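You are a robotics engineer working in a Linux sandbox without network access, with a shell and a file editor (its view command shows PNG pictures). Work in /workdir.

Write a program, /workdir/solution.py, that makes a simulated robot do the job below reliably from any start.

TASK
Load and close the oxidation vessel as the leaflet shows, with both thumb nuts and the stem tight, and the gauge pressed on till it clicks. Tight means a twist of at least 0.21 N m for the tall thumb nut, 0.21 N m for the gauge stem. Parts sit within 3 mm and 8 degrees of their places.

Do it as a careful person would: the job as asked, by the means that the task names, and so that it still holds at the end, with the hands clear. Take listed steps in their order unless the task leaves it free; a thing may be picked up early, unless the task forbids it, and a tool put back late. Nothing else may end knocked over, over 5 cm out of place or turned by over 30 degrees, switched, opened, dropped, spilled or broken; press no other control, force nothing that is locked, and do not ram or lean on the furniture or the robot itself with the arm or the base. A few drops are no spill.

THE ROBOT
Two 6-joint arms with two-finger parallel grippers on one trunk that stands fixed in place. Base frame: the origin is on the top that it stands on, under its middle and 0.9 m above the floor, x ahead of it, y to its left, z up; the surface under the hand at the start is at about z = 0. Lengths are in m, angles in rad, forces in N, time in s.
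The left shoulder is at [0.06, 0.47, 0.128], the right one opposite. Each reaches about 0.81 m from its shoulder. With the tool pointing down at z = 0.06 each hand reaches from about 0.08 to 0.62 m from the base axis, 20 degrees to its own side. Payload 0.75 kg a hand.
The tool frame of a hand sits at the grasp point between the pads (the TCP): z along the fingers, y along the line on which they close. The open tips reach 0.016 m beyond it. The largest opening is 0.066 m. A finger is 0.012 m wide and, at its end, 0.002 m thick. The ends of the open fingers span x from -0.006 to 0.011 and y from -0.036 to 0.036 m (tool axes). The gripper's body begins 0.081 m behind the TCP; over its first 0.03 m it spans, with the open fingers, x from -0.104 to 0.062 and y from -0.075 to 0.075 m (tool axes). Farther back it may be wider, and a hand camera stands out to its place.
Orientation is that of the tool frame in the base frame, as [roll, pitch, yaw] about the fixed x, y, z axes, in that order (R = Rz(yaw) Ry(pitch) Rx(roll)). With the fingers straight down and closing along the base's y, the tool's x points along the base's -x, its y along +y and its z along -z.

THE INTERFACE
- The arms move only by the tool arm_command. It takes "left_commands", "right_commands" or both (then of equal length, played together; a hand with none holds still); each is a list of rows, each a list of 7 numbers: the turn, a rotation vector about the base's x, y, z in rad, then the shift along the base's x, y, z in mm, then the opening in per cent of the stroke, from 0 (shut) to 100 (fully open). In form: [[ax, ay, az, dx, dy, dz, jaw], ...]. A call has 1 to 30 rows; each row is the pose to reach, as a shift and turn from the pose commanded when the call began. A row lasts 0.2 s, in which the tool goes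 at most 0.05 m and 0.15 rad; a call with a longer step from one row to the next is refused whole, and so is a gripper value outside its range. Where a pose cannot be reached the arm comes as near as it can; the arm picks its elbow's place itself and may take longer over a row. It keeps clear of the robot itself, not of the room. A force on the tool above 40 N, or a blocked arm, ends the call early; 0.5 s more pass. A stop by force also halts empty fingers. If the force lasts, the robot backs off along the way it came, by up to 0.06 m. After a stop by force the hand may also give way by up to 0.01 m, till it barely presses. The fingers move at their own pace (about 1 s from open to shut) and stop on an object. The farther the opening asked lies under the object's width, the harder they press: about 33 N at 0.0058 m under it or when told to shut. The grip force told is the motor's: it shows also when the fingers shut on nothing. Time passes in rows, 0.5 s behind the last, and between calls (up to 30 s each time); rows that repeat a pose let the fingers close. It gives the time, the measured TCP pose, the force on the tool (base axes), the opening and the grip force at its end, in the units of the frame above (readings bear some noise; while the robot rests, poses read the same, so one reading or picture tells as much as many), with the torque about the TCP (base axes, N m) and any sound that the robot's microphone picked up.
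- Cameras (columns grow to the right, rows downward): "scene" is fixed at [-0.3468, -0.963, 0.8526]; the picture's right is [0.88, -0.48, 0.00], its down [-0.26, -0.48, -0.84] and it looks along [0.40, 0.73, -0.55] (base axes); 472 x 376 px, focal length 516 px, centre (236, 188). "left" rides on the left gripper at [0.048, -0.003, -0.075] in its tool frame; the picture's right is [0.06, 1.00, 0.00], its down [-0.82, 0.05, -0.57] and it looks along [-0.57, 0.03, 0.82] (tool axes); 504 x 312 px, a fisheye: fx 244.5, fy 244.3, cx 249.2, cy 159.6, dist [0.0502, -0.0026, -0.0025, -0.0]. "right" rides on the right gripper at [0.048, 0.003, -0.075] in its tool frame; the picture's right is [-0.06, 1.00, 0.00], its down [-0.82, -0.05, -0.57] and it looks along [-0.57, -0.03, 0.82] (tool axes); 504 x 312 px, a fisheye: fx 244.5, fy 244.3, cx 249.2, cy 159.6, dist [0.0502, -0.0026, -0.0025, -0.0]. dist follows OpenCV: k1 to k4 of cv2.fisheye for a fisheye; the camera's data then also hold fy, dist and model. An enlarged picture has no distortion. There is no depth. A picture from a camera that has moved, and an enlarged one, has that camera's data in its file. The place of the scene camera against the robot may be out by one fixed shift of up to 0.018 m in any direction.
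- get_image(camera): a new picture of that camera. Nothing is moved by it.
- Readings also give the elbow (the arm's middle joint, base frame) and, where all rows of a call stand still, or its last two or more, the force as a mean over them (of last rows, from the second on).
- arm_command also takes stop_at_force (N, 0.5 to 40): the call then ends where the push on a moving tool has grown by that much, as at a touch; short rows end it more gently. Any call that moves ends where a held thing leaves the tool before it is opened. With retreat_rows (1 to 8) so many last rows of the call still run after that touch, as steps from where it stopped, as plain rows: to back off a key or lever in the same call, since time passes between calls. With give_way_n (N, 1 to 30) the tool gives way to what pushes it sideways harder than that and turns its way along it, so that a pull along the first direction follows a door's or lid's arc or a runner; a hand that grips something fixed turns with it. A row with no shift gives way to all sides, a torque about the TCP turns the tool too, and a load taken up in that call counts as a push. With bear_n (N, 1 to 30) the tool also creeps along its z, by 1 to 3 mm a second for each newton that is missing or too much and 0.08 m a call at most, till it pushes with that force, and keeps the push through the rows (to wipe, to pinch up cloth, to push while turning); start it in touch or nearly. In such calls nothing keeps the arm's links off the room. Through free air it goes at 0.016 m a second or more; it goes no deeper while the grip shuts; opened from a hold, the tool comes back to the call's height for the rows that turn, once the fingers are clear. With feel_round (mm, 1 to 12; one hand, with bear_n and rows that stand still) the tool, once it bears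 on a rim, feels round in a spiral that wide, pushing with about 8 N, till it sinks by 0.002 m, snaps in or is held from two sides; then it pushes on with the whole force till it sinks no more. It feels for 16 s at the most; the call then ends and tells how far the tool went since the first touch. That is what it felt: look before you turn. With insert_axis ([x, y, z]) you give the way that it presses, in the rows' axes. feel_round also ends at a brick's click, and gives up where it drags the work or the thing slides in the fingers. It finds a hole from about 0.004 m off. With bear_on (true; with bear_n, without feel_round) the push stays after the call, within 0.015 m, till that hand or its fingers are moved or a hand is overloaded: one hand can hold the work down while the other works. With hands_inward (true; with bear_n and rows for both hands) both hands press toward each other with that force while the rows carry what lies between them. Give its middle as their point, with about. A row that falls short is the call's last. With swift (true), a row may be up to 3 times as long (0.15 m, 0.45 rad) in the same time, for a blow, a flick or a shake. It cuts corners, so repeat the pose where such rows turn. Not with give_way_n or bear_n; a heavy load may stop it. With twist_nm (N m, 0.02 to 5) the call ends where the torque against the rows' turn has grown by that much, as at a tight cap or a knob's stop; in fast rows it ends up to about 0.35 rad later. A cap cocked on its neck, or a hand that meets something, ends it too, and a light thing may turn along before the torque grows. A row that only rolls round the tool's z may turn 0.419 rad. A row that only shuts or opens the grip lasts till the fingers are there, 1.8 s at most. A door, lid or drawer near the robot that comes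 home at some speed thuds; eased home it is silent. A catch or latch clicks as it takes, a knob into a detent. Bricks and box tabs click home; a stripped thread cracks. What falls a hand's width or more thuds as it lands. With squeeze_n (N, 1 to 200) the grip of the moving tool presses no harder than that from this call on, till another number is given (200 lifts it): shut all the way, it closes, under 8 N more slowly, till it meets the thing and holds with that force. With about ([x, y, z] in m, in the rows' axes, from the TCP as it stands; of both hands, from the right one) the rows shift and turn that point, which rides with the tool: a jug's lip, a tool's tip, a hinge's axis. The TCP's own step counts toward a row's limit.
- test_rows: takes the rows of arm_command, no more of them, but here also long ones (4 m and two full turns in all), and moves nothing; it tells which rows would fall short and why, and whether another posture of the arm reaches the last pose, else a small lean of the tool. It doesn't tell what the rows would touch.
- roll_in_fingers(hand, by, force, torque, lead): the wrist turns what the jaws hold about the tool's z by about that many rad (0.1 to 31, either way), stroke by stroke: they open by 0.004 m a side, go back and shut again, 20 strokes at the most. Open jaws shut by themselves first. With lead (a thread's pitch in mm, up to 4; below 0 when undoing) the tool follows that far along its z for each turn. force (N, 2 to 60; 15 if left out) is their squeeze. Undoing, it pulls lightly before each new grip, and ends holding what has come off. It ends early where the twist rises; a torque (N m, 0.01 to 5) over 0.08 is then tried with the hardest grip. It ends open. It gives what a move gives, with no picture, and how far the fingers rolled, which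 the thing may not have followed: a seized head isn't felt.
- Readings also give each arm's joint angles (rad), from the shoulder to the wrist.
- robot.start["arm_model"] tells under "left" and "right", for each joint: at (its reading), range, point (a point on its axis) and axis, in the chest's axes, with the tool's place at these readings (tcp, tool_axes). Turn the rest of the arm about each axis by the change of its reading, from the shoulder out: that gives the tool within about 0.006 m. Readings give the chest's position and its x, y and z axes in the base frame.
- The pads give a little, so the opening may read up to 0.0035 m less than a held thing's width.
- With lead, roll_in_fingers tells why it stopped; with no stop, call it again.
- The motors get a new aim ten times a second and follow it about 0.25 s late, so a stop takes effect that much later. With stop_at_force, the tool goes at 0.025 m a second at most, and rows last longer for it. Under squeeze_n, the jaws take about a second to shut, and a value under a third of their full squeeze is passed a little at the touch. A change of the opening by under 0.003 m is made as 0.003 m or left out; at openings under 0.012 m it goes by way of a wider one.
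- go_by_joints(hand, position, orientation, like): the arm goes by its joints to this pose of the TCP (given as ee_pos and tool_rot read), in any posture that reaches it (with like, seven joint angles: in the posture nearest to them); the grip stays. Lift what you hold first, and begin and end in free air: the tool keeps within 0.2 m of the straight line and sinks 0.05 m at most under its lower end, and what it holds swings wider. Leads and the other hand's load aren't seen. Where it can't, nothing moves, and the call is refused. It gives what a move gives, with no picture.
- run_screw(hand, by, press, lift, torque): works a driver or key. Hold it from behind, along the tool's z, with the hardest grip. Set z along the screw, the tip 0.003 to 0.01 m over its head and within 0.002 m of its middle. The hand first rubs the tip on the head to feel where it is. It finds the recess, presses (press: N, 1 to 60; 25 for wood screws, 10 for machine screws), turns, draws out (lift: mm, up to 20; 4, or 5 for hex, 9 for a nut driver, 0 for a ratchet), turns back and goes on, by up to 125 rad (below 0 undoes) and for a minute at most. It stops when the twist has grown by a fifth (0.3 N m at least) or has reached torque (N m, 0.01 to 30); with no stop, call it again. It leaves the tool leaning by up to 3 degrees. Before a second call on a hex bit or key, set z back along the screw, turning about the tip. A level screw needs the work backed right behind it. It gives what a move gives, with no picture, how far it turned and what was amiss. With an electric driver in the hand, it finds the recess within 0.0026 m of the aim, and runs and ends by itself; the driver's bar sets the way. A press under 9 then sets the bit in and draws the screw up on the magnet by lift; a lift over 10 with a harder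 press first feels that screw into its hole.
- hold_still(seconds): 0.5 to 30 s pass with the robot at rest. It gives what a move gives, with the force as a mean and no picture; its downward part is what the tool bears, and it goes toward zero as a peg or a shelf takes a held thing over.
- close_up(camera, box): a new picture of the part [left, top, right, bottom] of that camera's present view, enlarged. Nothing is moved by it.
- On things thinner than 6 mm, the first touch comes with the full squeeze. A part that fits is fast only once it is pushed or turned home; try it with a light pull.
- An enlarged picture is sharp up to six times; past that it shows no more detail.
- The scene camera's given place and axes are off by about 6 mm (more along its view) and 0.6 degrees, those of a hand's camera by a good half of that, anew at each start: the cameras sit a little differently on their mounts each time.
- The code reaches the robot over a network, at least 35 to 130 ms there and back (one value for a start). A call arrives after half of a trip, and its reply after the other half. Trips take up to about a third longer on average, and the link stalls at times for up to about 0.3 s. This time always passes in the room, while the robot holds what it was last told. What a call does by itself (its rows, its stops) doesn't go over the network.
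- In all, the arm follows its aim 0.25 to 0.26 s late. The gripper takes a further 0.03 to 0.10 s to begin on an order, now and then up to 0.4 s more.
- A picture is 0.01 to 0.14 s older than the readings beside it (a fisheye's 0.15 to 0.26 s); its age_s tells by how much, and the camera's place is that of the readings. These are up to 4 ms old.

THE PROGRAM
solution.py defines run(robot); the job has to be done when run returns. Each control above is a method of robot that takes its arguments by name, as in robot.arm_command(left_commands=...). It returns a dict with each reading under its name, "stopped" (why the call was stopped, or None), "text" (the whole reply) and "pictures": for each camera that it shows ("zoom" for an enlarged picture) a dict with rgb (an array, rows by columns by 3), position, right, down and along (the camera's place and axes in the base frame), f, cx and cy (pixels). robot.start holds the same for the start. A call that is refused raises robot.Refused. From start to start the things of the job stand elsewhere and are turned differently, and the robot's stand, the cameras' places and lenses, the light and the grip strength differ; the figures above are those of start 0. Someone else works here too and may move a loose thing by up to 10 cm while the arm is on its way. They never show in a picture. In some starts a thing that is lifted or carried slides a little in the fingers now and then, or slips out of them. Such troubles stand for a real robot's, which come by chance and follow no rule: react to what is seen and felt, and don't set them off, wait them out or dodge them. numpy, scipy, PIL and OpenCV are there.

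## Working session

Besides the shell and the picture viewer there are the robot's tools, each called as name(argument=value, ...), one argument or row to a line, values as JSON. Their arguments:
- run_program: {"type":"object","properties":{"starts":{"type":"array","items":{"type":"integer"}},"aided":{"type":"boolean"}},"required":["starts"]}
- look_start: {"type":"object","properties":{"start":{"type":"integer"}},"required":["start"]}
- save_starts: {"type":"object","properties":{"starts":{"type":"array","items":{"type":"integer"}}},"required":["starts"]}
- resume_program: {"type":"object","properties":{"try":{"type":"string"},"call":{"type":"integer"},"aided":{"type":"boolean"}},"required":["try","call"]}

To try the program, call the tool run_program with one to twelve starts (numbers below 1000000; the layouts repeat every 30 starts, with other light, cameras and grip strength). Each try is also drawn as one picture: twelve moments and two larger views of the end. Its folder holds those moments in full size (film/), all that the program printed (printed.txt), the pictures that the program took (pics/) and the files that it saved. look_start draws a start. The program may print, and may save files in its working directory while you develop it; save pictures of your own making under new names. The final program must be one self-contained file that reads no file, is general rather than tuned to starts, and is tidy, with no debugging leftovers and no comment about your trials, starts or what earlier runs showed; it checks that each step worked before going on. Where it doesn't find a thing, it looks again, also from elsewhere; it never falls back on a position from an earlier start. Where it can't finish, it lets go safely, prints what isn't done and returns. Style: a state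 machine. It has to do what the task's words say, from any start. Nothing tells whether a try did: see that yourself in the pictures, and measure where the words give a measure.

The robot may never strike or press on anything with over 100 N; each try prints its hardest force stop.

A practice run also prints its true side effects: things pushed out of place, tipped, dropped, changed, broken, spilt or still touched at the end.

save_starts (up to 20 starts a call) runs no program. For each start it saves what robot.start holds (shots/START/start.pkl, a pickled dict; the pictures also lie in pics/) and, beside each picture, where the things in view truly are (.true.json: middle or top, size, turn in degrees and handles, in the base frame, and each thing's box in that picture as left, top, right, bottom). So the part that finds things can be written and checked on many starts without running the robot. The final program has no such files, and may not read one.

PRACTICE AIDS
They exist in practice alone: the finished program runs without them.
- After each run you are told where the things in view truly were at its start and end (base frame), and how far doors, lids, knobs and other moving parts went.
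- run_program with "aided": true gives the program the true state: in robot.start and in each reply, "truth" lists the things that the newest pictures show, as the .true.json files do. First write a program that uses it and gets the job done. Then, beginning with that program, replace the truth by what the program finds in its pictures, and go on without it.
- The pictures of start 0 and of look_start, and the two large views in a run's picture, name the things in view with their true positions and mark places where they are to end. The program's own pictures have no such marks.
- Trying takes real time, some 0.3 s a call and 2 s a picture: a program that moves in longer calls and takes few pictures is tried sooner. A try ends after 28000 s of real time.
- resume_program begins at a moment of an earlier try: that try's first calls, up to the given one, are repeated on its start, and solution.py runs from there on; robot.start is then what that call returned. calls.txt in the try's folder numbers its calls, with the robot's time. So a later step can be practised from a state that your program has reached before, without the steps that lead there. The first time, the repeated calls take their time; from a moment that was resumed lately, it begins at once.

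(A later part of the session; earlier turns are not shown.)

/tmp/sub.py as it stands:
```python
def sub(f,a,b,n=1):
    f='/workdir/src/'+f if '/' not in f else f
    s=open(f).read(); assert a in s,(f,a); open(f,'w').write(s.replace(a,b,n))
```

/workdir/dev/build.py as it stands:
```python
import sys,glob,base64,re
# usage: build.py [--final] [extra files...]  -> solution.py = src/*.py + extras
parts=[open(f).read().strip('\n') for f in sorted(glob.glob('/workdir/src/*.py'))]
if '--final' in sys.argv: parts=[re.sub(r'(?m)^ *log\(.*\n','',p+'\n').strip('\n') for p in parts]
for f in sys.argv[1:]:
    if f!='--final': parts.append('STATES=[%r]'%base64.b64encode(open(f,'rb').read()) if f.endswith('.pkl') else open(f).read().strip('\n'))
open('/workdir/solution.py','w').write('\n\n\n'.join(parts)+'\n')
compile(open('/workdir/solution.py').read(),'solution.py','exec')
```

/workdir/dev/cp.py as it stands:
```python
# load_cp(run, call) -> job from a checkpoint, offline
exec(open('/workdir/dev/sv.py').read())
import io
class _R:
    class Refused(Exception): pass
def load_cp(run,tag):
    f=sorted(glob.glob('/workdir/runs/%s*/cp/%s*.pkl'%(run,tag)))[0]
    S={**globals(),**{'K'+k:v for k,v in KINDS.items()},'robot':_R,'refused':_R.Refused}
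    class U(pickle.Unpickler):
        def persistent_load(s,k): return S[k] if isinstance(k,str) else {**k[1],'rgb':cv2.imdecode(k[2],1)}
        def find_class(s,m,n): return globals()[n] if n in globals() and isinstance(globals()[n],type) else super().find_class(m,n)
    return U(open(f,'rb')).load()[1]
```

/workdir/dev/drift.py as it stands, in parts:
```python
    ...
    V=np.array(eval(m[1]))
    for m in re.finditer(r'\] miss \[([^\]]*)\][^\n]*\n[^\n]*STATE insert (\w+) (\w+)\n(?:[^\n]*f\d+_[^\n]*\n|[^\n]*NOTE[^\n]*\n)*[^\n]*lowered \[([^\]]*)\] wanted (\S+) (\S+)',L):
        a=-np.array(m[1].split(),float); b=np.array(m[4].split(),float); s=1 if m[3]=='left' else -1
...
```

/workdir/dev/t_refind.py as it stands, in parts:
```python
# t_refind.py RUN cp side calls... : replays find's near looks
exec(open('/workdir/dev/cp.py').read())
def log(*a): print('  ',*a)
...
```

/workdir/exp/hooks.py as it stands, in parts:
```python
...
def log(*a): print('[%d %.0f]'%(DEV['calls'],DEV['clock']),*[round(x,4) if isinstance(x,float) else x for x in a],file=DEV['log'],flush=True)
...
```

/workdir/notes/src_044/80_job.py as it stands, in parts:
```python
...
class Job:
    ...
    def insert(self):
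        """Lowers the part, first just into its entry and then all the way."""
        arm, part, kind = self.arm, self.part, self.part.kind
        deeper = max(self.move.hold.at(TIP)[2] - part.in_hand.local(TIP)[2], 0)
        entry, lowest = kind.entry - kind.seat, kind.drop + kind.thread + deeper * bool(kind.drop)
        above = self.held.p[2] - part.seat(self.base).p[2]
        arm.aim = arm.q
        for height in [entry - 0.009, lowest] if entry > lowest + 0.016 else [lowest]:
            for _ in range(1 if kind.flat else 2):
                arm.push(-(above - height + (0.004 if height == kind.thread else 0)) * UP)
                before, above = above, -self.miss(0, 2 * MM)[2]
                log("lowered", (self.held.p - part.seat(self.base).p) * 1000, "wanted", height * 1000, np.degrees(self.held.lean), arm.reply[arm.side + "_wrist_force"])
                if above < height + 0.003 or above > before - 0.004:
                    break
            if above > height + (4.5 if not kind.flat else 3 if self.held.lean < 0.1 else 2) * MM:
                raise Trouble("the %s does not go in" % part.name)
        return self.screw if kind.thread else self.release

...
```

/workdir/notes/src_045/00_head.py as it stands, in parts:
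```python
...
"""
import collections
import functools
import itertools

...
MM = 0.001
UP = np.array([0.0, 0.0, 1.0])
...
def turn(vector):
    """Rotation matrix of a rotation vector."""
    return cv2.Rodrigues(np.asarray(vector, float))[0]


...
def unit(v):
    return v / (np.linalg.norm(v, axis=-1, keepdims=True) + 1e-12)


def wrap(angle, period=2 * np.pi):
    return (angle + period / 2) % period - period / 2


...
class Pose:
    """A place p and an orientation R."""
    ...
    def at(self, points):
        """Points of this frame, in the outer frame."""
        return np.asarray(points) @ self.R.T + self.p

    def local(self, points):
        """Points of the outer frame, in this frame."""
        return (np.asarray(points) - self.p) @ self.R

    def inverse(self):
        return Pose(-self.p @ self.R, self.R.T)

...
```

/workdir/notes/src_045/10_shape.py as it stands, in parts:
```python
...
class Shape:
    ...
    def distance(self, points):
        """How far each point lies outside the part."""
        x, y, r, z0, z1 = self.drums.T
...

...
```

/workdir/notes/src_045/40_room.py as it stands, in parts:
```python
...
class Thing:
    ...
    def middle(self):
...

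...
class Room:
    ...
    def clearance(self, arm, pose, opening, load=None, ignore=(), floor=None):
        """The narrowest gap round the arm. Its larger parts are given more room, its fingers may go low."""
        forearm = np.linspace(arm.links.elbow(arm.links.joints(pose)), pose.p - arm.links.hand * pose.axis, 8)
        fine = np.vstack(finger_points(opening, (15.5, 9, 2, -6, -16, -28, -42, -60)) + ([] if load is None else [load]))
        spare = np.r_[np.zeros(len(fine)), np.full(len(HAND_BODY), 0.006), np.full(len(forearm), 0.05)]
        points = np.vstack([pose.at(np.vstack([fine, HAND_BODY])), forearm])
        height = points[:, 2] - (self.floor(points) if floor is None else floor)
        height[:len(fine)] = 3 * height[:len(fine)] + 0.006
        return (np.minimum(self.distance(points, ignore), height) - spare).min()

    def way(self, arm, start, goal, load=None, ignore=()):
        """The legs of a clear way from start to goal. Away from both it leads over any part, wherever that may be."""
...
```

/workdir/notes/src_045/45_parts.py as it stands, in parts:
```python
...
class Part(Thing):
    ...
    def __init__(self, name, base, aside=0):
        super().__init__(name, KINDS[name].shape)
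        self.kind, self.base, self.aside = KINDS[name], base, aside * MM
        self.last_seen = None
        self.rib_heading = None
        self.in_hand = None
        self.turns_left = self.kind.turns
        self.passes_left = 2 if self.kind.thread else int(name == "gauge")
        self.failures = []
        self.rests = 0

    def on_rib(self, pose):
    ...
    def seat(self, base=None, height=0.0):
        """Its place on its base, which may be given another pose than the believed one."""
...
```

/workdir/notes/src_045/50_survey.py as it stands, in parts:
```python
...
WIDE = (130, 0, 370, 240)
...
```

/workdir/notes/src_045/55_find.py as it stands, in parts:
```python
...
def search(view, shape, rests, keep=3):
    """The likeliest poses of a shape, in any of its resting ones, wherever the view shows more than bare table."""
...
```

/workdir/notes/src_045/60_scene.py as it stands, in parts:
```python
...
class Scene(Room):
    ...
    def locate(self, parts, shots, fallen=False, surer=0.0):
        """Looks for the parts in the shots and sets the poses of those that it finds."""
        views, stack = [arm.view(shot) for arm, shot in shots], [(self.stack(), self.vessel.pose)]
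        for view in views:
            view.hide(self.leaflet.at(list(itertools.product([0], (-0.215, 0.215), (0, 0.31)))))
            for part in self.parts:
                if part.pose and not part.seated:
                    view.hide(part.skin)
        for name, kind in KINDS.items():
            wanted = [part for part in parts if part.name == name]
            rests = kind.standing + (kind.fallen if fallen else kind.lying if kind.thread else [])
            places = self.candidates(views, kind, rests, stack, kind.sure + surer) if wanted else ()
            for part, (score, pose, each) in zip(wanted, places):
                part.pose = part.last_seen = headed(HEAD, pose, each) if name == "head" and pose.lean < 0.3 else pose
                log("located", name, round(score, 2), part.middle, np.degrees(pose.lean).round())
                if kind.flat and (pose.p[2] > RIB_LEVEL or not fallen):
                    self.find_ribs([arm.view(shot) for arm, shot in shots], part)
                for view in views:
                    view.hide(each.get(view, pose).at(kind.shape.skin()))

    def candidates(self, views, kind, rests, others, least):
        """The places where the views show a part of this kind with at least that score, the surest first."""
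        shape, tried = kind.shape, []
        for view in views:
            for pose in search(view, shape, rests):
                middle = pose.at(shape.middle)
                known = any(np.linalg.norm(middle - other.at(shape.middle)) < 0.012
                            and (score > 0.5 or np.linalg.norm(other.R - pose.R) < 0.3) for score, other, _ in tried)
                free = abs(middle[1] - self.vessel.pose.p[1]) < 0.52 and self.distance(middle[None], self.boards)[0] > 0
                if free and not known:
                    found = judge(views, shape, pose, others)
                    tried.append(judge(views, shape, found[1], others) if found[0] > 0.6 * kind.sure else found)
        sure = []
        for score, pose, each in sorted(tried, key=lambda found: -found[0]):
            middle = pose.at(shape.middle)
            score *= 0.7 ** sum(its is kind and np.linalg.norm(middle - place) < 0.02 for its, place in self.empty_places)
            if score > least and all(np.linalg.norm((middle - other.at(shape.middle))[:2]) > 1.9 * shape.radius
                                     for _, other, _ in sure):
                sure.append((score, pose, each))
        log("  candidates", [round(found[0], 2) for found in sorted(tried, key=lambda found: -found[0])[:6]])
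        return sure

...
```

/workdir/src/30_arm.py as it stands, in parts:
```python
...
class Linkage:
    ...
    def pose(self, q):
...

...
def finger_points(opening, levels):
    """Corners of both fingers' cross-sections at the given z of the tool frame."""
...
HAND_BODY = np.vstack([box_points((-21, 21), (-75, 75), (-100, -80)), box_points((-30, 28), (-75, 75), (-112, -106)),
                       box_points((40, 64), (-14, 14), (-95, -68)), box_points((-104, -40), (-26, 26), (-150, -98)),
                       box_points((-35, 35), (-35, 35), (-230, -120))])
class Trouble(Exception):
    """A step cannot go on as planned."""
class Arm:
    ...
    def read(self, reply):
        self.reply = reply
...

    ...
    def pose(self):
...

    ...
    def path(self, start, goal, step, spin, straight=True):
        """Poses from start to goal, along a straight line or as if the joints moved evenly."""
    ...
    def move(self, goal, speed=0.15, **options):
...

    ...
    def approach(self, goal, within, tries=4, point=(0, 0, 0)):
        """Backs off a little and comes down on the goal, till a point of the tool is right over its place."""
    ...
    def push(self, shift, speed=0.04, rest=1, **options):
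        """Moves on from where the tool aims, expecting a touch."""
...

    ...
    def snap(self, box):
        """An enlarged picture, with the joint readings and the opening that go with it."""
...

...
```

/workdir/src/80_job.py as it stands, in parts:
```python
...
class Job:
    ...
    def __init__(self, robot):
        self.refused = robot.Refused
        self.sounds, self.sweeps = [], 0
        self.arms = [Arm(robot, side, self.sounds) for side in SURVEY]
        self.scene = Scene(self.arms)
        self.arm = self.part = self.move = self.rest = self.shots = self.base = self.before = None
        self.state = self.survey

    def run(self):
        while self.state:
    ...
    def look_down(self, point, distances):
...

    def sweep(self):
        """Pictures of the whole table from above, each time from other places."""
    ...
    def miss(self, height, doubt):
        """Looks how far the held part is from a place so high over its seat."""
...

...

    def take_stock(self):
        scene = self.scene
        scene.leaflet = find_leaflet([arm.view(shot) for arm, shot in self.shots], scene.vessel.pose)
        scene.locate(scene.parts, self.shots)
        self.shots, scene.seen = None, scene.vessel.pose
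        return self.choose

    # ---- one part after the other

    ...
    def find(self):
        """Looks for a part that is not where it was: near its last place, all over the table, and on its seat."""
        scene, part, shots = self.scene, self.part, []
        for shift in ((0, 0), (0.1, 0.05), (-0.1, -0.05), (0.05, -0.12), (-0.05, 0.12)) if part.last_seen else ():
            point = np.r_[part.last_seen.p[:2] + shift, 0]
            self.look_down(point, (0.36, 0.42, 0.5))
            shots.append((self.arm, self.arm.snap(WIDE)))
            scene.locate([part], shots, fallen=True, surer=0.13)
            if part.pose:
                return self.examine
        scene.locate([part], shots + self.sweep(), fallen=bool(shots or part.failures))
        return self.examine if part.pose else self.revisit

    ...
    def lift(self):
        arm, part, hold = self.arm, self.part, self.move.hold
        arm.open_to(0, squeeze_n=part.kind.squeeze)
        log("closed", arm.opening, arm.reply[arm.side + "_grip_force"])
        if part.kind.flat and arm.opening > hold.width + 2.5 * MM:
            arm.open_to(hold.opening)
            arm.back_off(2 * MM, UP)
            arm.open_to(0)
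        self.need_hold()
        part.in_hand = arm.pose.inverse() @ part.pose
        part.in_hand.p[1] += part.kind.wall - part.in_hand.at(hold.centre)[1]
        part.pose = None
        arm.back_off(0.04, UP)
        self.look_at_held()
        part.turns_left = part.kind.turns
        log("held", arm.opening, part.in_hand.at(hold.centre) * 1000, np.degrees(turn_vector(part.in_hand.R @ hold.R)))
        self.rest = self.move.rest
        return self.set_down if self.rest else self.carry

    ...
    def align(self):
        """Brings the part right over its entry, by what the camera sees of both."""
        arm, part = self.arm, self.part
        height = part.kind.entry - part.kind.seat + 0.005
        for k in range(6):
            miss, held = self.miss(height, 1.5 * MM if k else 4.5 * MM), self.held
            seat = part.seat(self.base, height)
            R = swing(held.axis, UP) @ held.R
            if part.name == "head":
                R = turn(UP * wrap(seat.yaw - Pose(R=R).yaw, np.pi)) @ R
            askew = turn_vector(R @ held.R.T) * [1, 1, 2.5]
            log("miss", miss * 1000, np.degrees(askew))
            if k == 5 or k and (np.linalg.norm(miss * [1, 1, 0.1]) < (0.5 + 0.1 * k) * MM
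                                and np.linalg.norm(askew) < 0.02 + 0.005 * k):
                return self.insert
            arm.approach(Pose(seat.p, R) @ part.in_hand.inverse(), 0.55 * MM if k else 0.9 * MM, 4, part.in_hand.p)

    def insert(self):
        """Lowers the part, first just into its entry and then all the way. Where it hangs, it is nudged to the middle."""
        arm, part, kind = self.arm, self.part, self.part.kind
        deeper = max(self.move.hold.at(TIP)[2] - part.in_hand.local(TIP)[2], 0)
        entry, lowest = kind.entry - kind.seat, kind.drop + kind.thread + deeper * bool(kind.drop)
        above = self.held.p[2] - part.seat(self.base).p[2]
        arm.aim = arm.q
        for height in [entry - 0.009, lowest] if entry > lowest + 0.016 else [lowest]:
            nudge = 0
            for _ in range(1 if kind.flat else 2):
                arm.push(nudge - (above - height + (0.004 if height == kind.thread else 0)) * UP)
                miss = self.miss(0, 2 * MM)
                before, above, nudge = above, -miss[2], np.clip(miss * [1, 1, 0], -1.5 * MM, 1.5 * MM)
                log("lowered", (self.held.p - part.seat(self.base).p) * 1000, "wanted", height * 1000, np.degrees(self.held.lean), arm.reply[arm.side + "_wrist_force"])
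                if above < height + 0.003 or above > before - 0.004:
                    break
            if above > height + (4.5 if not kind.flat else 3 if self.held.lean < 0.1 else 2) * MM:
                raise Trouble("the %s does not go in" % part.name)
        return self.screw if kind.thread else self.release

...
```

View /workdir/view/m.png

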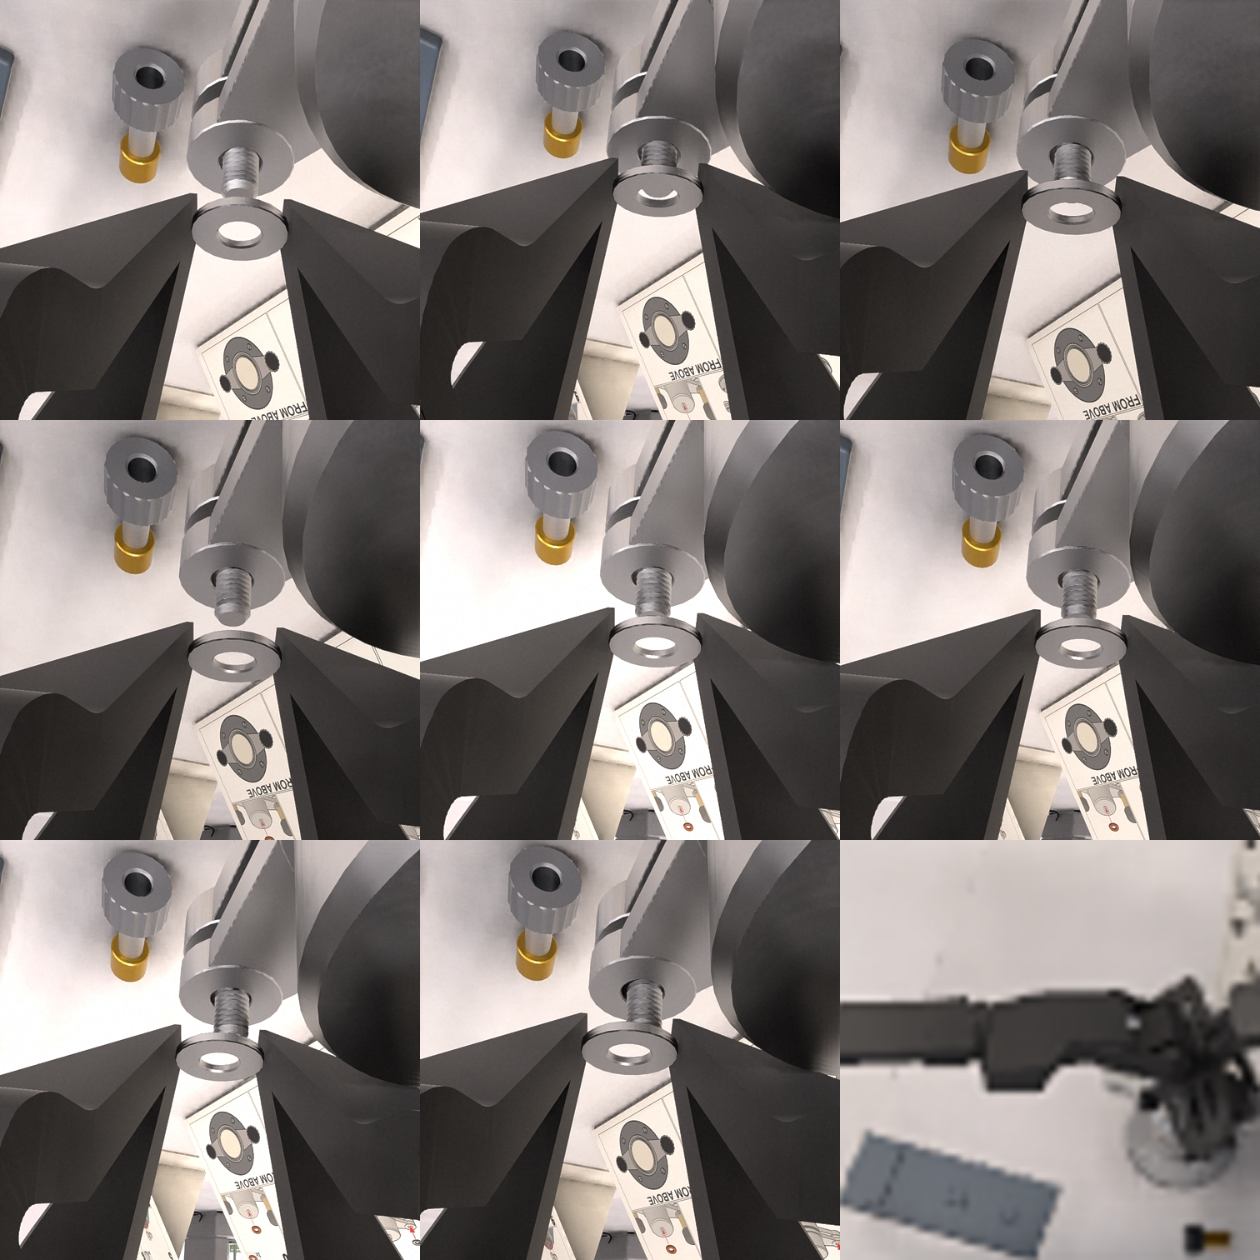

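```bash
cd /workdir && export OMP_NUM_THREADS=1 OPENBLAS_NUM_THREADS=1 && cat > /tmp/c.py <<'E'
import sys,glob,os,re
exec(open('/workdir/dev/cp.py').read())
np.set_printoptions(precision=1,suppress=True,linewidth=200)
out=[]
def rep(run,tag):
    job=load_cp(run,tag); a=job.arm; p=job.part; sc=job.scene
    held=a.pose@p.in_hand
    tool=Pose(p.seat(height=.008).p,held.R)@p.in_hand.inverse()
    pts=np.vstack(finger_points(a.opening,np.arange(2,-62,-2.5))+[HAND_BODY])
    head=sc.parts[5]; d=head.shape.distance(head.pose.local(tool.at(pts)))
    k=d.argmin()
    L=open('/workdir/runs/%s/log.txt'%run).read()
    i=L.index('[%d '%int(tag[:4])); m0=re.findall(r'\] miss \[([^\]]*)\]',L[:L.index('STATE insert',i)])[-1]; m=re.search(r'lowered \[([^\]]*)\] wanted (\S+) (\S+) (.*)\n(.*)',L[i:])
    if not m: return
    a0=-np.array(m0.split(),float); b=np.array(m[1].split(),float); away=unit((p.seat().p-head.pose.p)*[1,1,0])
    out.append((d[k]*1000,'%s %s %s at %s tilt %.0f  away %.1f -> %.1f | %.1f  z %.1f lean %.0f %s'%(run,tag[:4],a.side,pts[k]*1000,np.degrees(np.pi-tool.lean),a0@away,b@away,np.linalg.norm(b[:2]),b[2],float(m[3]),'HANGS' if 'TROUBLE' in m[5] else '')))
for f in sorted(glob.glob('/workdir/runs/04[1-5]_*/cp/*_insert_washer.pkl')):
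    try: rep(f.split('/')[3],os.path.basename(f)[:-4])
    except Exception as e: print(f,e)
for g,s in sorted(out): print('%.1f'%g,s)
E
python3 /tmp/c.py
```

```text
-0.3 045_start140 0335 left at [ 15.8  26.4 -20.5] tilt 30  away 0.1 -> 1.5 | 1.6  z 8.1 lean 1 HANGS
-0.2 045_start140 0327 left at [ 16.3  27.4 -23. ] tilt 30  away -0.1 -> 1.4 | 1.4  z 8.6 lean 0 HANGS
3.0 045_start134 0310 left at [ 16.3  13.  -23. ] tilt 30  away -0.1 -> 0.2 | 0.4  z 5.0 lean 0 
4.0 041_start111 0316 left at [ 16.8 -13.4 -25.5] tilt 30  away -0.2 -> 0.8 | 1.4  z 5.9 lean 0 
4.7 041_start104 0260 left at [ 16.8  13.3 -25.5] tilt 30  away 0.7 -> 2.0 | 2.0  z 8.5 lean 1 HANGS
4.8 041_start104 0268 left at [ 16.8  13.3 -25.5] tilt 29  away -0.1 -> 0.2 | 0.8  z 6.7 lean 0 
5.7 045_start140 0302 left at [  3.8  27.9 -23. ] tilt 45  away -0.1 -> 0.0 | 0.2  z 7.9 lean 1 HANGS
5.8 045_start140 0288 left at [ 17.3  13.9 -28. ] tilt 30  away 0.2 -> 1.1 | 1.1  z 8.7 lean 6 HANGS
6.8 045_start140 0346 left at [ 17.3  13.5 -28. ] tilt 30  away -0.4 -> 0.9 | 0.9  z 8.1 lean 0 HANGS
8.6 041_start102 0290 left at [ 15.8  26.8 -20.5] tilt 16  away 0.6 -> 0.5 | 0.5  z 4.5 lean 0 
8.7 045_start145 0273 left at [-14.1  13.1 -20.5] tilt 15  away -0.3 -> 0.4 | 0.6  z 9.0 lean 0 HANGS
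8.8 043_start143 0319 left at [-14.1  13.1 -20.5] tilt 17  away -0.1 -> -0.6 | 0.6  z 5.0 lean 1 
9.1 043_start143 0287 left at [-14.1  13.1 -20.5] tilt 16  away -0.4 -> -0.3 | 0.4  z 6.8 lean 0 HANGS
9.3 045_start138 0292 left at [ 16.8  13.6 -25.5] tilt 25  away 0.3 -> 1.6 | 1.7  z 8.2 lean 14 HANGS
9.8 045_start138 0302 left at [11.3 10.9  2. ] tilt 41  away 0.3 -> 1.1 | 1.2  z 9.3 lean 3 HANGS
10.2 043_start143 0306 left at [  3.8 -24.6 -15.5] tilt 17  away 0.1 -> 1.2 | 1.3  z 8.0 lean 0 HANGS
11.1 043_start115 0304 left at [ 16.3  13.4 -23. ] tilt 16  away 0.5 -> 1.2 | 1.3  z 6.7 lean 0 
11.1 045_start145 0285 left at [  3.8 -24.6 -15.5] tilt 16  away -0.2 -> 0.9 | 0.9  z 5.4 lean 0 
11.7 043_start121 0314 left at [ 16.3 -13.  -23. ] tilt 19  away -0.2 -> 0.0 | 1.0  z 5.0 lean 1 
11.9 041_start105 0281 left at [ 15.8  26.8 -20.5] tilt 16  away -0.1 -> 0.3 | 0.5  z 3.9 lean 0 
12.0 043_start121 0306 left at [ 16.3  27.5 -23. ] tilt 16  away 0.3 -> 1.7 | 1.7  z 9.5 lean 1 HANGS
12.4 043_start122 0262 left at [ 15.8  12.9 -20.5] tilt 16  away -0.2 -> 2.4 | 2.5  z 7.0 lean 5 
12.4 043_start124 0317 left at [ 16.3  13.4 -23. ] tilt 17  away 0.2 -> 0.5 | 0.5  z 6.2 lean 0 
12.5 043_start119 0307 left at [ 16.3  13.4 -23. ] tilt 16  away 0.1 -> 0.4 | 0.5  z 6.7 lean 0 
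12.5 041_start110 0355 right at [ -6.  -10.8   2. ] tilt 14  away 0.2 -> -0.2 | 0.2  z 7.6 lean 1 
12.6 041_start107 0308 left at [ 15.8  13.2 -20.5] tilt 16  away 0.4 -> 0.1 | 0.7  z 5.4 lean 0 
12.7 045_start141 0263 left at [11.3 10.7  2. ] tilt 30  away 0.7 -> 0.7 | 0.9  z 5.1 lean 0 
12.9 043_start117 0269 left at [ 16.3  13.1 -23. ] tilt 16  away -0.2 -> -0.1 | 0.7  z 5.4 lean 0 
12.9 045_start132 0272 left at [ 16.3  13.4 -23. ] tilt 16  away 0.2 -> 1.2 | 1.3  z 5.3 lean 0 
12.9 043_start114 0276 right at [ 11.3 -10.7   2. ] tilt 16  away -0.2 -> -0.4 | 0.5  z 6.5 lean 0 
13.1 045_start137 0297 left at [ 16.3  13.4 -23. ] tilt 16  away -0.0 -> 0.2 | 0.4  z 5.2 lean 1 
13.5 043_start120 0268 left at [ 16.3  13.4 -23. ] tilt 16  away -0.1 -> -0.3 | 0.3  z 5.5 lean 0 
13.5 043_start123 0270 left at [ 13.8 -22.6 -10.5] tilt 12  away -0.3 -> -0.2 | 0.4  z 3.8 lean 0 
13.7 041_start110 0332 left at [ 11.3 -10.8   2. ] tilt 1  away 2.0 -> 2.0 | 2.2  z 8.9 lean 0 
14.1 043_start118 0300 left at [11.3 10.8  2. ] tilt 16  away -0.4 -> -0.3 | 0.6  z 5.4 lean 0 
14.6 045_start140 0379 right at [ 11.3 -10.8   2. ] tilt 30  away -0.2 -> 0.6 | 0.8  z 3.5 lean 0 
14.7 045_start141 0286 left at [ 15.8  12.9 -20.5] tilt 16  away -0.4 -> 0.1 | 0.2  z 5.1 lean 0 
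15.0 043_start116 0252 left at [ 15.8  13.2 -20.5] tilt 15  away 0.0 -> 0.4 | 1.3  z 4.3 lean 0 
15.0 043_start124 0290 left at [ 11.3 -10.7   2. ] tilt 16  away -0.1 -> -0.7 | 0.8  z 4.1 lean 0 
15.2 043_start123 0299 right at [ 3.8 10.9  2. ] tilt 1  away -0.3 -> 0.1 | 0.5  z 5.7 lean 0 
15.2 045_start128 0255 left at [ 11.3 -10.9   2. ] tilt 3  away -0.5 -> -0.6 | 0.7  z 4.4 lean 15 
15.3 045_start138 0240 left at [ 11.3 -10.9   2. ] tilt 3  away 0.6 -> 0.3 | 0.4  z 5.3 lean 0 
15.3 045_start127 0272 left at [ 11.3 -10.9   2. ] tilt 2  away 0.1 -> -0.2 | 0.2  z 6.0 lean 1 
15.4 045_start140 0266 left at [ 11.3 -10.9   2. ] tilt 2  away -0.2 -> -0.1 | 0.5  z 7.2 lean 0 
15.6 045_start127 0292 left at [ 15.8  13.2 -20.5] tilt 16  away -0.1 -> -0.5 | 0.5  z 5.3 lean 0 
15.6 041_start106 0304 right at [ 13.8  22.3 -10.5] tilt 13  away 0.2 -> -0.2 | 0.3  z 5.0 lean 1 
15.6 045_start142 0293 left at [ 3.8 10.9  2. ] tilt 1  away -0.3 -> -1.0 | 1.0  z 4.2 lean 0 
15.6 041_start111 0288 left at [-14.1  13.  -20.5] tilt 13  away 0.4 -> -0.7 | 0.8  z 4.7 lean 1 
15.7 045_start138 0268 left at [ 11.3 -10.9   2. ] tilt 1  away 0.1 -> 0.4 | 0.5  z 8.0 lean 22 HANGS
15.9 045_start145 0248 left at [ 11.3 -10.9   2. ] tilt 2  away 0.3 -> 0.2 | 0.2  z 4.4 lean 1 
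16.1 043_start114 0254 left at [ 11.3 -10.9   2. ] tilt 3  away 0.4 -> -1.2 | 1.2  z 3.8 lean 0 
16.1 043_start121 0278 left at [  3.8 -10.9   2. ] tilt 1  away 0.3 -> -0.3 | 0.9  z 5.7 lean 0 
16.2 043_start115 0277 left at [ 3.8 10.8  2. ] tilt 0  away 0.3 -> -0.3 | 0.4  z 5.6 lean 0 
16.3 043_start143 0258 left at [  3.8 -10.8   2. ] tilt 1  away 0.3 -> -0.0 | 0.4  z 3.6 lean 1 
16.3 041_start111 0264 left at [-12.3 -12.7 -15.5] tilt 6  away 0.1 -> 0.1 | 0.1  z 5.2 lean 1 
16.3 045_start144 0266 left at [11.3 10.9  2. ] tilt 2  away 0.3 -> 0.0 | 0.5  z 5.6 lean 1 
16.4 043_start120 0246 left at [11.3 10.6  2. ] tilt 1  away 0.3 -> 0.3 | 0.8  z 5.0 lean 0 
16.4 045_start137 0262 left at [ 11.3 -10.6   2. ] tilt 3  away -0.2 -> 0.4 | 0.8  z 4.3 lean 1 
16.4 043_start122 0237 left at [  3.8 -10.9   2. ] tilt 1  away 0.1 -> 0.1 | 0.1  z 4.3 lean 0 
16.5 041_start106 0278 left at [  3.8 -10.8   2. ] tilt 2  away 0.3 -> -0.6 | 0.8  z 4.6 lean 0 
16.6 045_start132 0246 left at [ 11.3 -10.9   2. ] tilt 2  away -0.3 -> 0.3 | 0.7  z 5.0 lean 0 
16.6 041_start102 0260 left at [ 11.3 -10.9   2. ] tilt 2  away 0.2 -> -0.4 | 0.6  z 3.2 lean 0 
16.7 045_start142 0264 left at [11.3 10.9  2. ] tilt 2  away 0.4 -> -0.3 | 0.4  z 4.1 lean 0 
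16.7 041_start109 0248 left at [  3.8 -10.8   2. ] tilt 1  away -0.4 -> -0.8 | 0.8  z 4.0 lean 1 
16.7 041_start112 0259 left at [  3.8 -10.9   2. ] tilt 1  away -0.4 -> -1.0 | 1.0  z 3.6 lean 0 
16.9 045_start134 0282 left at [ 11.3 -10.7   2. ] tilt 1  away 0.1 -> -0.0 | 0.5  z 4.7 lean 1 
17.0 041_start104 0226 left at [ 11.3 -10.7   2. ] tilt 2  away -0.3 -> -0.1 | 0.6  z 3.7 lean 0 
17.1 041_start107 0285 left at [ 3.8 10.9  2. ] tilt 1  away -0.4 -> -0.9 | 1.0  z 5.3 lean 1 
17.1 045_start139 0315 left at [ 11.3 -10.8   2. ] tilt 2  away 0.0 -> 0.6 | 0.9  z 4.7 lean 0 
17.2 041_start109 0272 left at [11.3 10.8  2. ] tilt 1  away 0.1 -> 0.3 | 0.6  z 3.4 lean 0 
17.2 045_start144 0296 right at [11.3 10.9  2. ] tilt 3  away 0.5 -> 0.6 | 0.6  z 4.0 lean 0 
17.2 043_start123 0258 left at [  3.8 -10.9   2. ] tilt 1  away -0.1 -> 0.5 | 0.8  z 6.2 lean 14 HANGS
17.2 041_start103 0255 left at [ 11.3 -10.9   2. ] tilt 1  away -0.2 -> 0.1 | 0.9  z 4.2 lean 0 
17.3 043_start117 0249 left at [  3.8 -10.8   2. ] tilt 1  away -0.5 -> -0.3 | 0.8  z 4.1 lean 1 
17.4 041_start108 0285 left at [ 3.8 10.6  2. ] tilt 1  away -0.3 -> 0.4 | 1.1  z 3.6 lean 0 
17.4 043_start119 0282 left at [ 11.3 -10.9   2. ] tilt 1  away -0.2 -> -0.7 | 0.7  z 3.7 lean 1 
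17.5 041_start105 0259 left at [-12.3  12.7 -15.5] tilt 1  away 0.0 -> -0.4 | 0.5  z 3.6 lean 0 
17.6 045_start128 0288 right at [11.3 10.9  2. ] tilt 2  away 0.2 -> 0.6 | 0.7  z 2.8 lean 0 
17.6 045_start139 0273 left at [11.3 10.8  2. ] tilt 2  away 0.2 -> 0.2 | 0.2  z 4.0 lean 0 
17.7 041_start103 0286 left at [  3.8 -10.7   2. ] tilt 1  away 0.6 -> 0.4 | 0.5  z 3.9 lean 1 
17.9 043_start118 0274 left at [ 3.8 10.8  2. ] tilt 1  away -0.6 -> -0.1 | 0.2  z 5.7 lean 5 
18.0 041_start108 0262 left at [-6.  10.9  2. ] tilt 1  away -0.1 -> -0.5 | 0.5  z 3.3 lean 0 
18.1 041_start112 0280 left at [11.3 10.9  2. ] tilt 1  away 0.1 -> 0.8 | 0.8  z 3.9 lean 1 
18.5 043_start116 0229 left at [11.3 10.6  2. ] tilt 1  away 0.4 -> 0.4 | 0.5  z 3.6 lean 1 
```

```bash
cd /workdir && for r in 045_start127 045_start141 044_start134 045_start140; do echo == $r; if [ -f runs/$r/log.txt ]; then n=$(grep -n "TROUBLE.*stem is not in the hand" runs/$r/log.txt | head -1 | cut -d: -f1); sed -n "$((n-22)),$((n+0))p" runs/$r/log.txt | grep -v "approach\|f[0-9]*_" | cut -c1-210; fi; done; python3 - <<'E'
import glob,re
for f in sorted(glob.glob('/workdir/runs/04[1-5]_*/log.txt')):
    L=open(f).read()
    for m in re.finditer(r'PLAN (\S+) (\w+) \(52, 29, 6\) tilt (\S+)[^\n]*None\n(.*?)(STATE release|PLAN)',L,re.S):
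        print(f.split('/')[3][-6:],m[2][0],m[3],m[4].count('does not go in'),end=' | ')
E
```

```text
== 045_start127
[598 1176] STATE set_down stem left
[600 1182] setting [0.47 0.3  0.04] 0.3131
[601 1184] set [0.47 0.3  0.01] 94.4191
[604 1188] STATE plan stem left
[604 1188] PLAN 0.78 left (18.5, 54, 4) tilt -70 [-0.66  0.75  1.21  0.34  1.35  1.03] (array([415.  , 221.81,   0.  ]), np.float64(0.0))
[604 1188] STATE reach stem left
[611 1210] grasp miss [ 0.26  0.8  21.14] 0.0213
[613 1212] grasp depth [ 0.1   0.07 -0.62]
[613 1212] TRUTH reach stem [([0.465, 0.27, 0.012], 96, -0.009, -174.0)]
[613 1212] STATE lift stem left
[614 1213] closed 0.0184 31.9
[615 1214] STOP arm_command stopped in row 4 (left hand): the held thing left the tool; the commanded pose is now the measured one
[615 1214] NOTE arm_command stopped in row 4 (left hand) the held thing left the tool; the commanded pose is now the measured one
[615 1214] TROUBLE lift the stem is not in the hand [([0.46, 0.271, 0.012], 96, -0.009, -175.0)]
== 045_start141
[578 1084] STATE release gasket right
[581 1088] STATE check gasket right
[582 1088] inspect gasket 0.8426 True [-0.32 -0.21  0.71] 0.2812
[582 1088] TRUTH check gasket [([0.291, 0.019, 0.133], 0, 0.132, 145.0)]
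[582 1088] STATE plan stem right
[582 1088] PLAN 0.43 right (27.6, 10, 4) tilt -120 [ 1.41  0.91  1.48 -0.55  0.98  1.7 ] (array([146.06,  99.71,  14.6 ]), np.float64(95.0))
[582 1088] STATE reach stem right
[587 1114] grasp miss [ 0.97 -0.16 27.35] 0.0264
[589 1116] grasp depth [1.68 0.26 0.16]
[589 1116] TRUTH reach stem [([0.245, -0.041, 0.012], 96, -0.005, -1.0)]
[589 1116] STATE lift stem right
[590 1118] closed 0.0273 32.6
[591 1119] STOP arm_command stopped in row 4 (right hand): the held thing left the tool; the commanded pose is now the measured one
[591 1119] NOTE arm_command stopped in row 4 (right hand) the held thing left the tool; the commanded pose is now the measured one
[591 1119] TROUBLE lift the stem is not in the hand [([0.23, -0.042, 0.012], 96, -0.009, 72.0)]
== 044_start134
== 045_start140
[658 1184] STATE carry stem right
[659 1190] STATE align stem right
[660 1190] miss [ 0.82 -2.54 -6.55] [-0.25  0.2  -0.  ]
[662 1194] miss [-0.44  0.39 -0.1 ] [ 0.   -0.09  0.  ]
[662 1194] STATE insert stem right
[664 1196] lowered [-0.19 -0.    5.9 ] wanted 6.0 0.7895 [4.2, 7.5, 3.0]
[664 1196] TRUTH insert stem [([0.34, -0.03, 0.17], 0, 0.14, -134.0)]
[664 1196] STATE screw stem right
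[665 1202] stroke 3.2047 0.0799 [339.36 -32.31 161.72] 0.027 [4.0, 8.1, 1.8] [-58.0]
[670 1213] STOP arm_command stopped in row 13 (right hand): the held thing left the tool; the commanded pose is now the measured one
[670 1213] NOTE arm_command stopped in row 13 (right hand) the held thing left the tool; the commanded pose is now the measured one
[670 1213] stroke 2.3795 -0.0147 [339.27 -32.8  169.82] 0.012 [-1.4, -3.1, 1.3] [54.0]
[670 1213] TROUBLE screw the stem is not in the hand [([0.34, -0.03, 0.168], 0, 0.138, 54.0)]
art102 r -15 0 | art103 r -30 0 | art104 r -15 0 | art105 l -30 0 | art106 r 0 0 | art107 r -30 0 | art108 r -45 1 | art109 l 0 0 | art110 r -15 0 | art111 r -15 0 | art112 r -30 0 | art114 r -15 0 | art115 r -15 0 | art116 r -15 0 | art117 l -30 0 | art118 r -15 0 | art119 r -45 0 | art120 r 15 0 | art121 r 0 0 | art122 r 15 1 | art123 r -15 0 | art124 r -15 0 | art143 r -45 0 | art127 r -45 3 | art128 r -30 0 | art132 r -15 0 | art134 r -15 0 | art137 r -30 0 | art139 l 0 0 | art140 r -15 0 | art141 r -15 0 | art142 r -30 0 | art145 r -15 0 | 
```

```bash
cd /workdir && export OMP_NUM_THREADS=1 OPENBLAS_NUM_THREADS=1 && cat > /tmp/ed.py <<'E'
exec(open('/tmp/sub.py').read())
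sub('00_head.py','import collections\n','import collections\nimport contextlib\n')
sub('40_room.py','''        spare = np.r_[np.zeros(len(fine)), np.full(len(HAND_BODY), 0.006), np.full(len(forearm), 0.05)]
        points = np.vstack([pose.at(np.vstack([fine, HAND_BODY])), forearm])
''','''        hand = np.vstack([fine, HAND_BODY])
        spare = np.r_[np.clip(-0.1 * hand[:, 2], 0, 0.006), np.full(len(forearm), 0.05)]
        points = np.vstack([pose.at(hand), forearm])
''')
sub('45_parts.py','''        self.rests = 0
''','''        self.rests = self.searches = 0
''')
sub('60_scene.py','''            places = self.candidates(views, kind, rests, stack, kind.sure + surer) if wanted else ()
''','''            width = 0.52 + 0.12 * sum(part.searches for part in wanted)
            places = self.candidates(views, kind, rests, stack, kind.sure + surer, width) if wanted else ()
''')
sub('60_scene.py','''    def candidates(self, views, kind, rests, others, least):
        """The places where the views show a part of this kind with at least that score, the surest first."""''','''    def candidates(self, views, kind, rests, others, least, width):
        """The places, up to so far beside the vessel, where the views show a part of this kind; the surest first."""''')
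sub('60_scene.py','< 0.52 and self.distance','< width and self.distance')
sub('80_job.py','''        self.state = self.survey

    def run''','''        self.lead = np.zeros(3)
        self.state = self.survey

    def run''')
sub('80_job.py','''        scene.locate(scene.parts, self.shots)
''','''        scene.locate(scene.parts, self.shots)
        for a, b in itertools.pairwise(scene.parts):
            if a.name == b.name and a.pose and b.pose and (a.middle - b.middle)[1] * (a.seat().p - b.seat().p)[1] < 0:
                a.aside, b.aside = b.aside, a.aside
''')
sub('80_job.py','''    def take_stock(self):
''','''    def take_stock(self):
        """Finds the leaflet and the parts. Of two like parts, the left one gets the left stud."""
''')
sub('80_job.py','''        """Looks for a part that is not where it was: near its last place, all over the table, and on its seat."""
        scene, part, shots = self.scene, self.part, []
        for shift in ((0, 0), (0.1, 0.05), (-0.1, -0.05), (0.05, -0.12), (-0.05, 0.12)) if part.last_seen else ():
            point = np.r_[part.last_seen.p[:2] + shift, 0]
            self.look_down(point, (0.36, 0.42, 0.5))
            shots.append((self.arm, self.arm.snap(WIDE)))
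            scene.locate([part], shots, fallen=True, surer=0.13)
            if part.pose:
                return self.examine
        scene.locate([part], shots + self.sweep(), fallen=bool(shots or part.failures))
''','''        """Looks for a part that is not where it was: round its last place, all over the table, and on its seat.

        Each search that fails makes the next one wider.
        """
        scene, part, shots = self.scene, self.part, []
        for k in range(5) if part.last_seen else ():
            shift = (0.12 + 0.08 * (part.searches % 3)) * bool(k) * turn((k * np.pi / 2 + part.searches) * UP)[:, 0]
            with contextlib.suppress(Trouble):
                self.look_down(part.last_seen.p * [1, 1, 0] + shift, (0.36, 0.42, 0.5))
                shots.append((self.arm, self.arm.snap(WIDE)))
                scene.locate([part], shots, fallen=True, surer=0.13)
            if part.pose:
                return self.examine
        scene.locate([part], shots + self.sweep(), fallen=bool(shots or part.failures))
        part.searches += not part.pose
''')
sub('80_job.py','''        self.rest = self.move.rest
        return self.set_down''','''        self.rest, self.lead = self.move.rest, np.zeros(3)
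        return self.set_down''')
sub('80_job.py','''            miss, held = self.miss(height, 1.5 * MM if k else 4.5 * MM), self.held
            seat = part.seat(self.base, height)
''','''            miss, held = self.miss(height, 1.5 * MM if k else 4.5 * MM) + self.lead, self.held
''')
sub('80_job.py','wrap(seat.yaw - Pose','wrap(part.seat(self.base).yaw - Pose')
sub('80_job.py','arm.approach(Pose(seat.p, R) @ part.in_hand.inverse(), 0.55 * MM if k else 0.9 * MM, 4, part.in_hand.p)','arm.approach(Pose(held.p + miss, R) @ part.in_hand.inverse(), (0.55 if k else 0.9) * MM, 4, part.in_hand.p)')
sub('80_job.py','''        """Lowers the part, first just into its entry and then all the way. Where it hangs, it is nudged to the middle."""''','''        """Lowers the part, first just into its entry and then all the way.

        If it hangs, the next try aims off by a share of this one's miss.
        """''')
sub('80_job.py','''            nudge = 0
''','')
sub('80_job.py','arm.push(nudge - (above','arm.push(-(above')
sub('80_job.py','''                before, above, nudge = above, -miss[2], np.clip(miss * [1, 1, 0], -1.5 * MM, 1.5 * MM)
''','''                before, above = above, -miss[2]
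''')
sub('80_job.py','above > before - 0.004:','above > (before + height) / 2:')
sub('80_job.py','''                raise Trouble("the %s does not go in" % part.name)''','''                self.lead = np.clip(self.lead + miss * [1, 1, 0] / 3, -MM, MM)
                raise Trouble("the %s does not go in" % part.name)''')
E
python3 /tmp/ed.py; grep -n "candidates(" dev/*.py | head; python3 --version; (timeout 400 python3 dev/mock.py 0 20 18 7 > /tmp/m0.txt 2>&1 &) ; timeout 400 python3 dev/mock.py 1 24 23 12 > /tmp/m1.txt 2>&1; sleep 20; cat /tmp/m0.txt /tmp/m1.txt
```

```text
Python 3.13.15
== 20 The vessel is loaded and closed.
   sim 846 s, 384 moves, 150 pics, cpu 21
== 18 [way carry liner 0.005 ] The vessel is loaded and closed.
   sim 845 s, 392 moves, 155 pics, cpu 25
== 7 The vessel is loaded and closed.
   sim 933 s, 421 moves, 165 pics, cpu 40
== 24 The vessel is loaded and closed.
   sim 894 s, 399 moves, 155 pics, cpu 39
== 23 [way set_down head 0.005 ] The vessel is loaded and closed.
   sim 913 s, 407 moves, 160 pics, cpu 35
== 12 The vessel is loaded and closed.
   sim 928 s, 412 moves, 160 pics, cpu 37
```

```bash
cd /workdir && export OMP_NUM_THREADS=1 OPENBLAS_NUM_THREADS=1
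python3 dev/build.py exp/hooks.py && (nohup nice -n 19 python3 dev/mock.py 0 1 > /tmp/m0.txt 2>&1 &)
```

```text
(no output)
```

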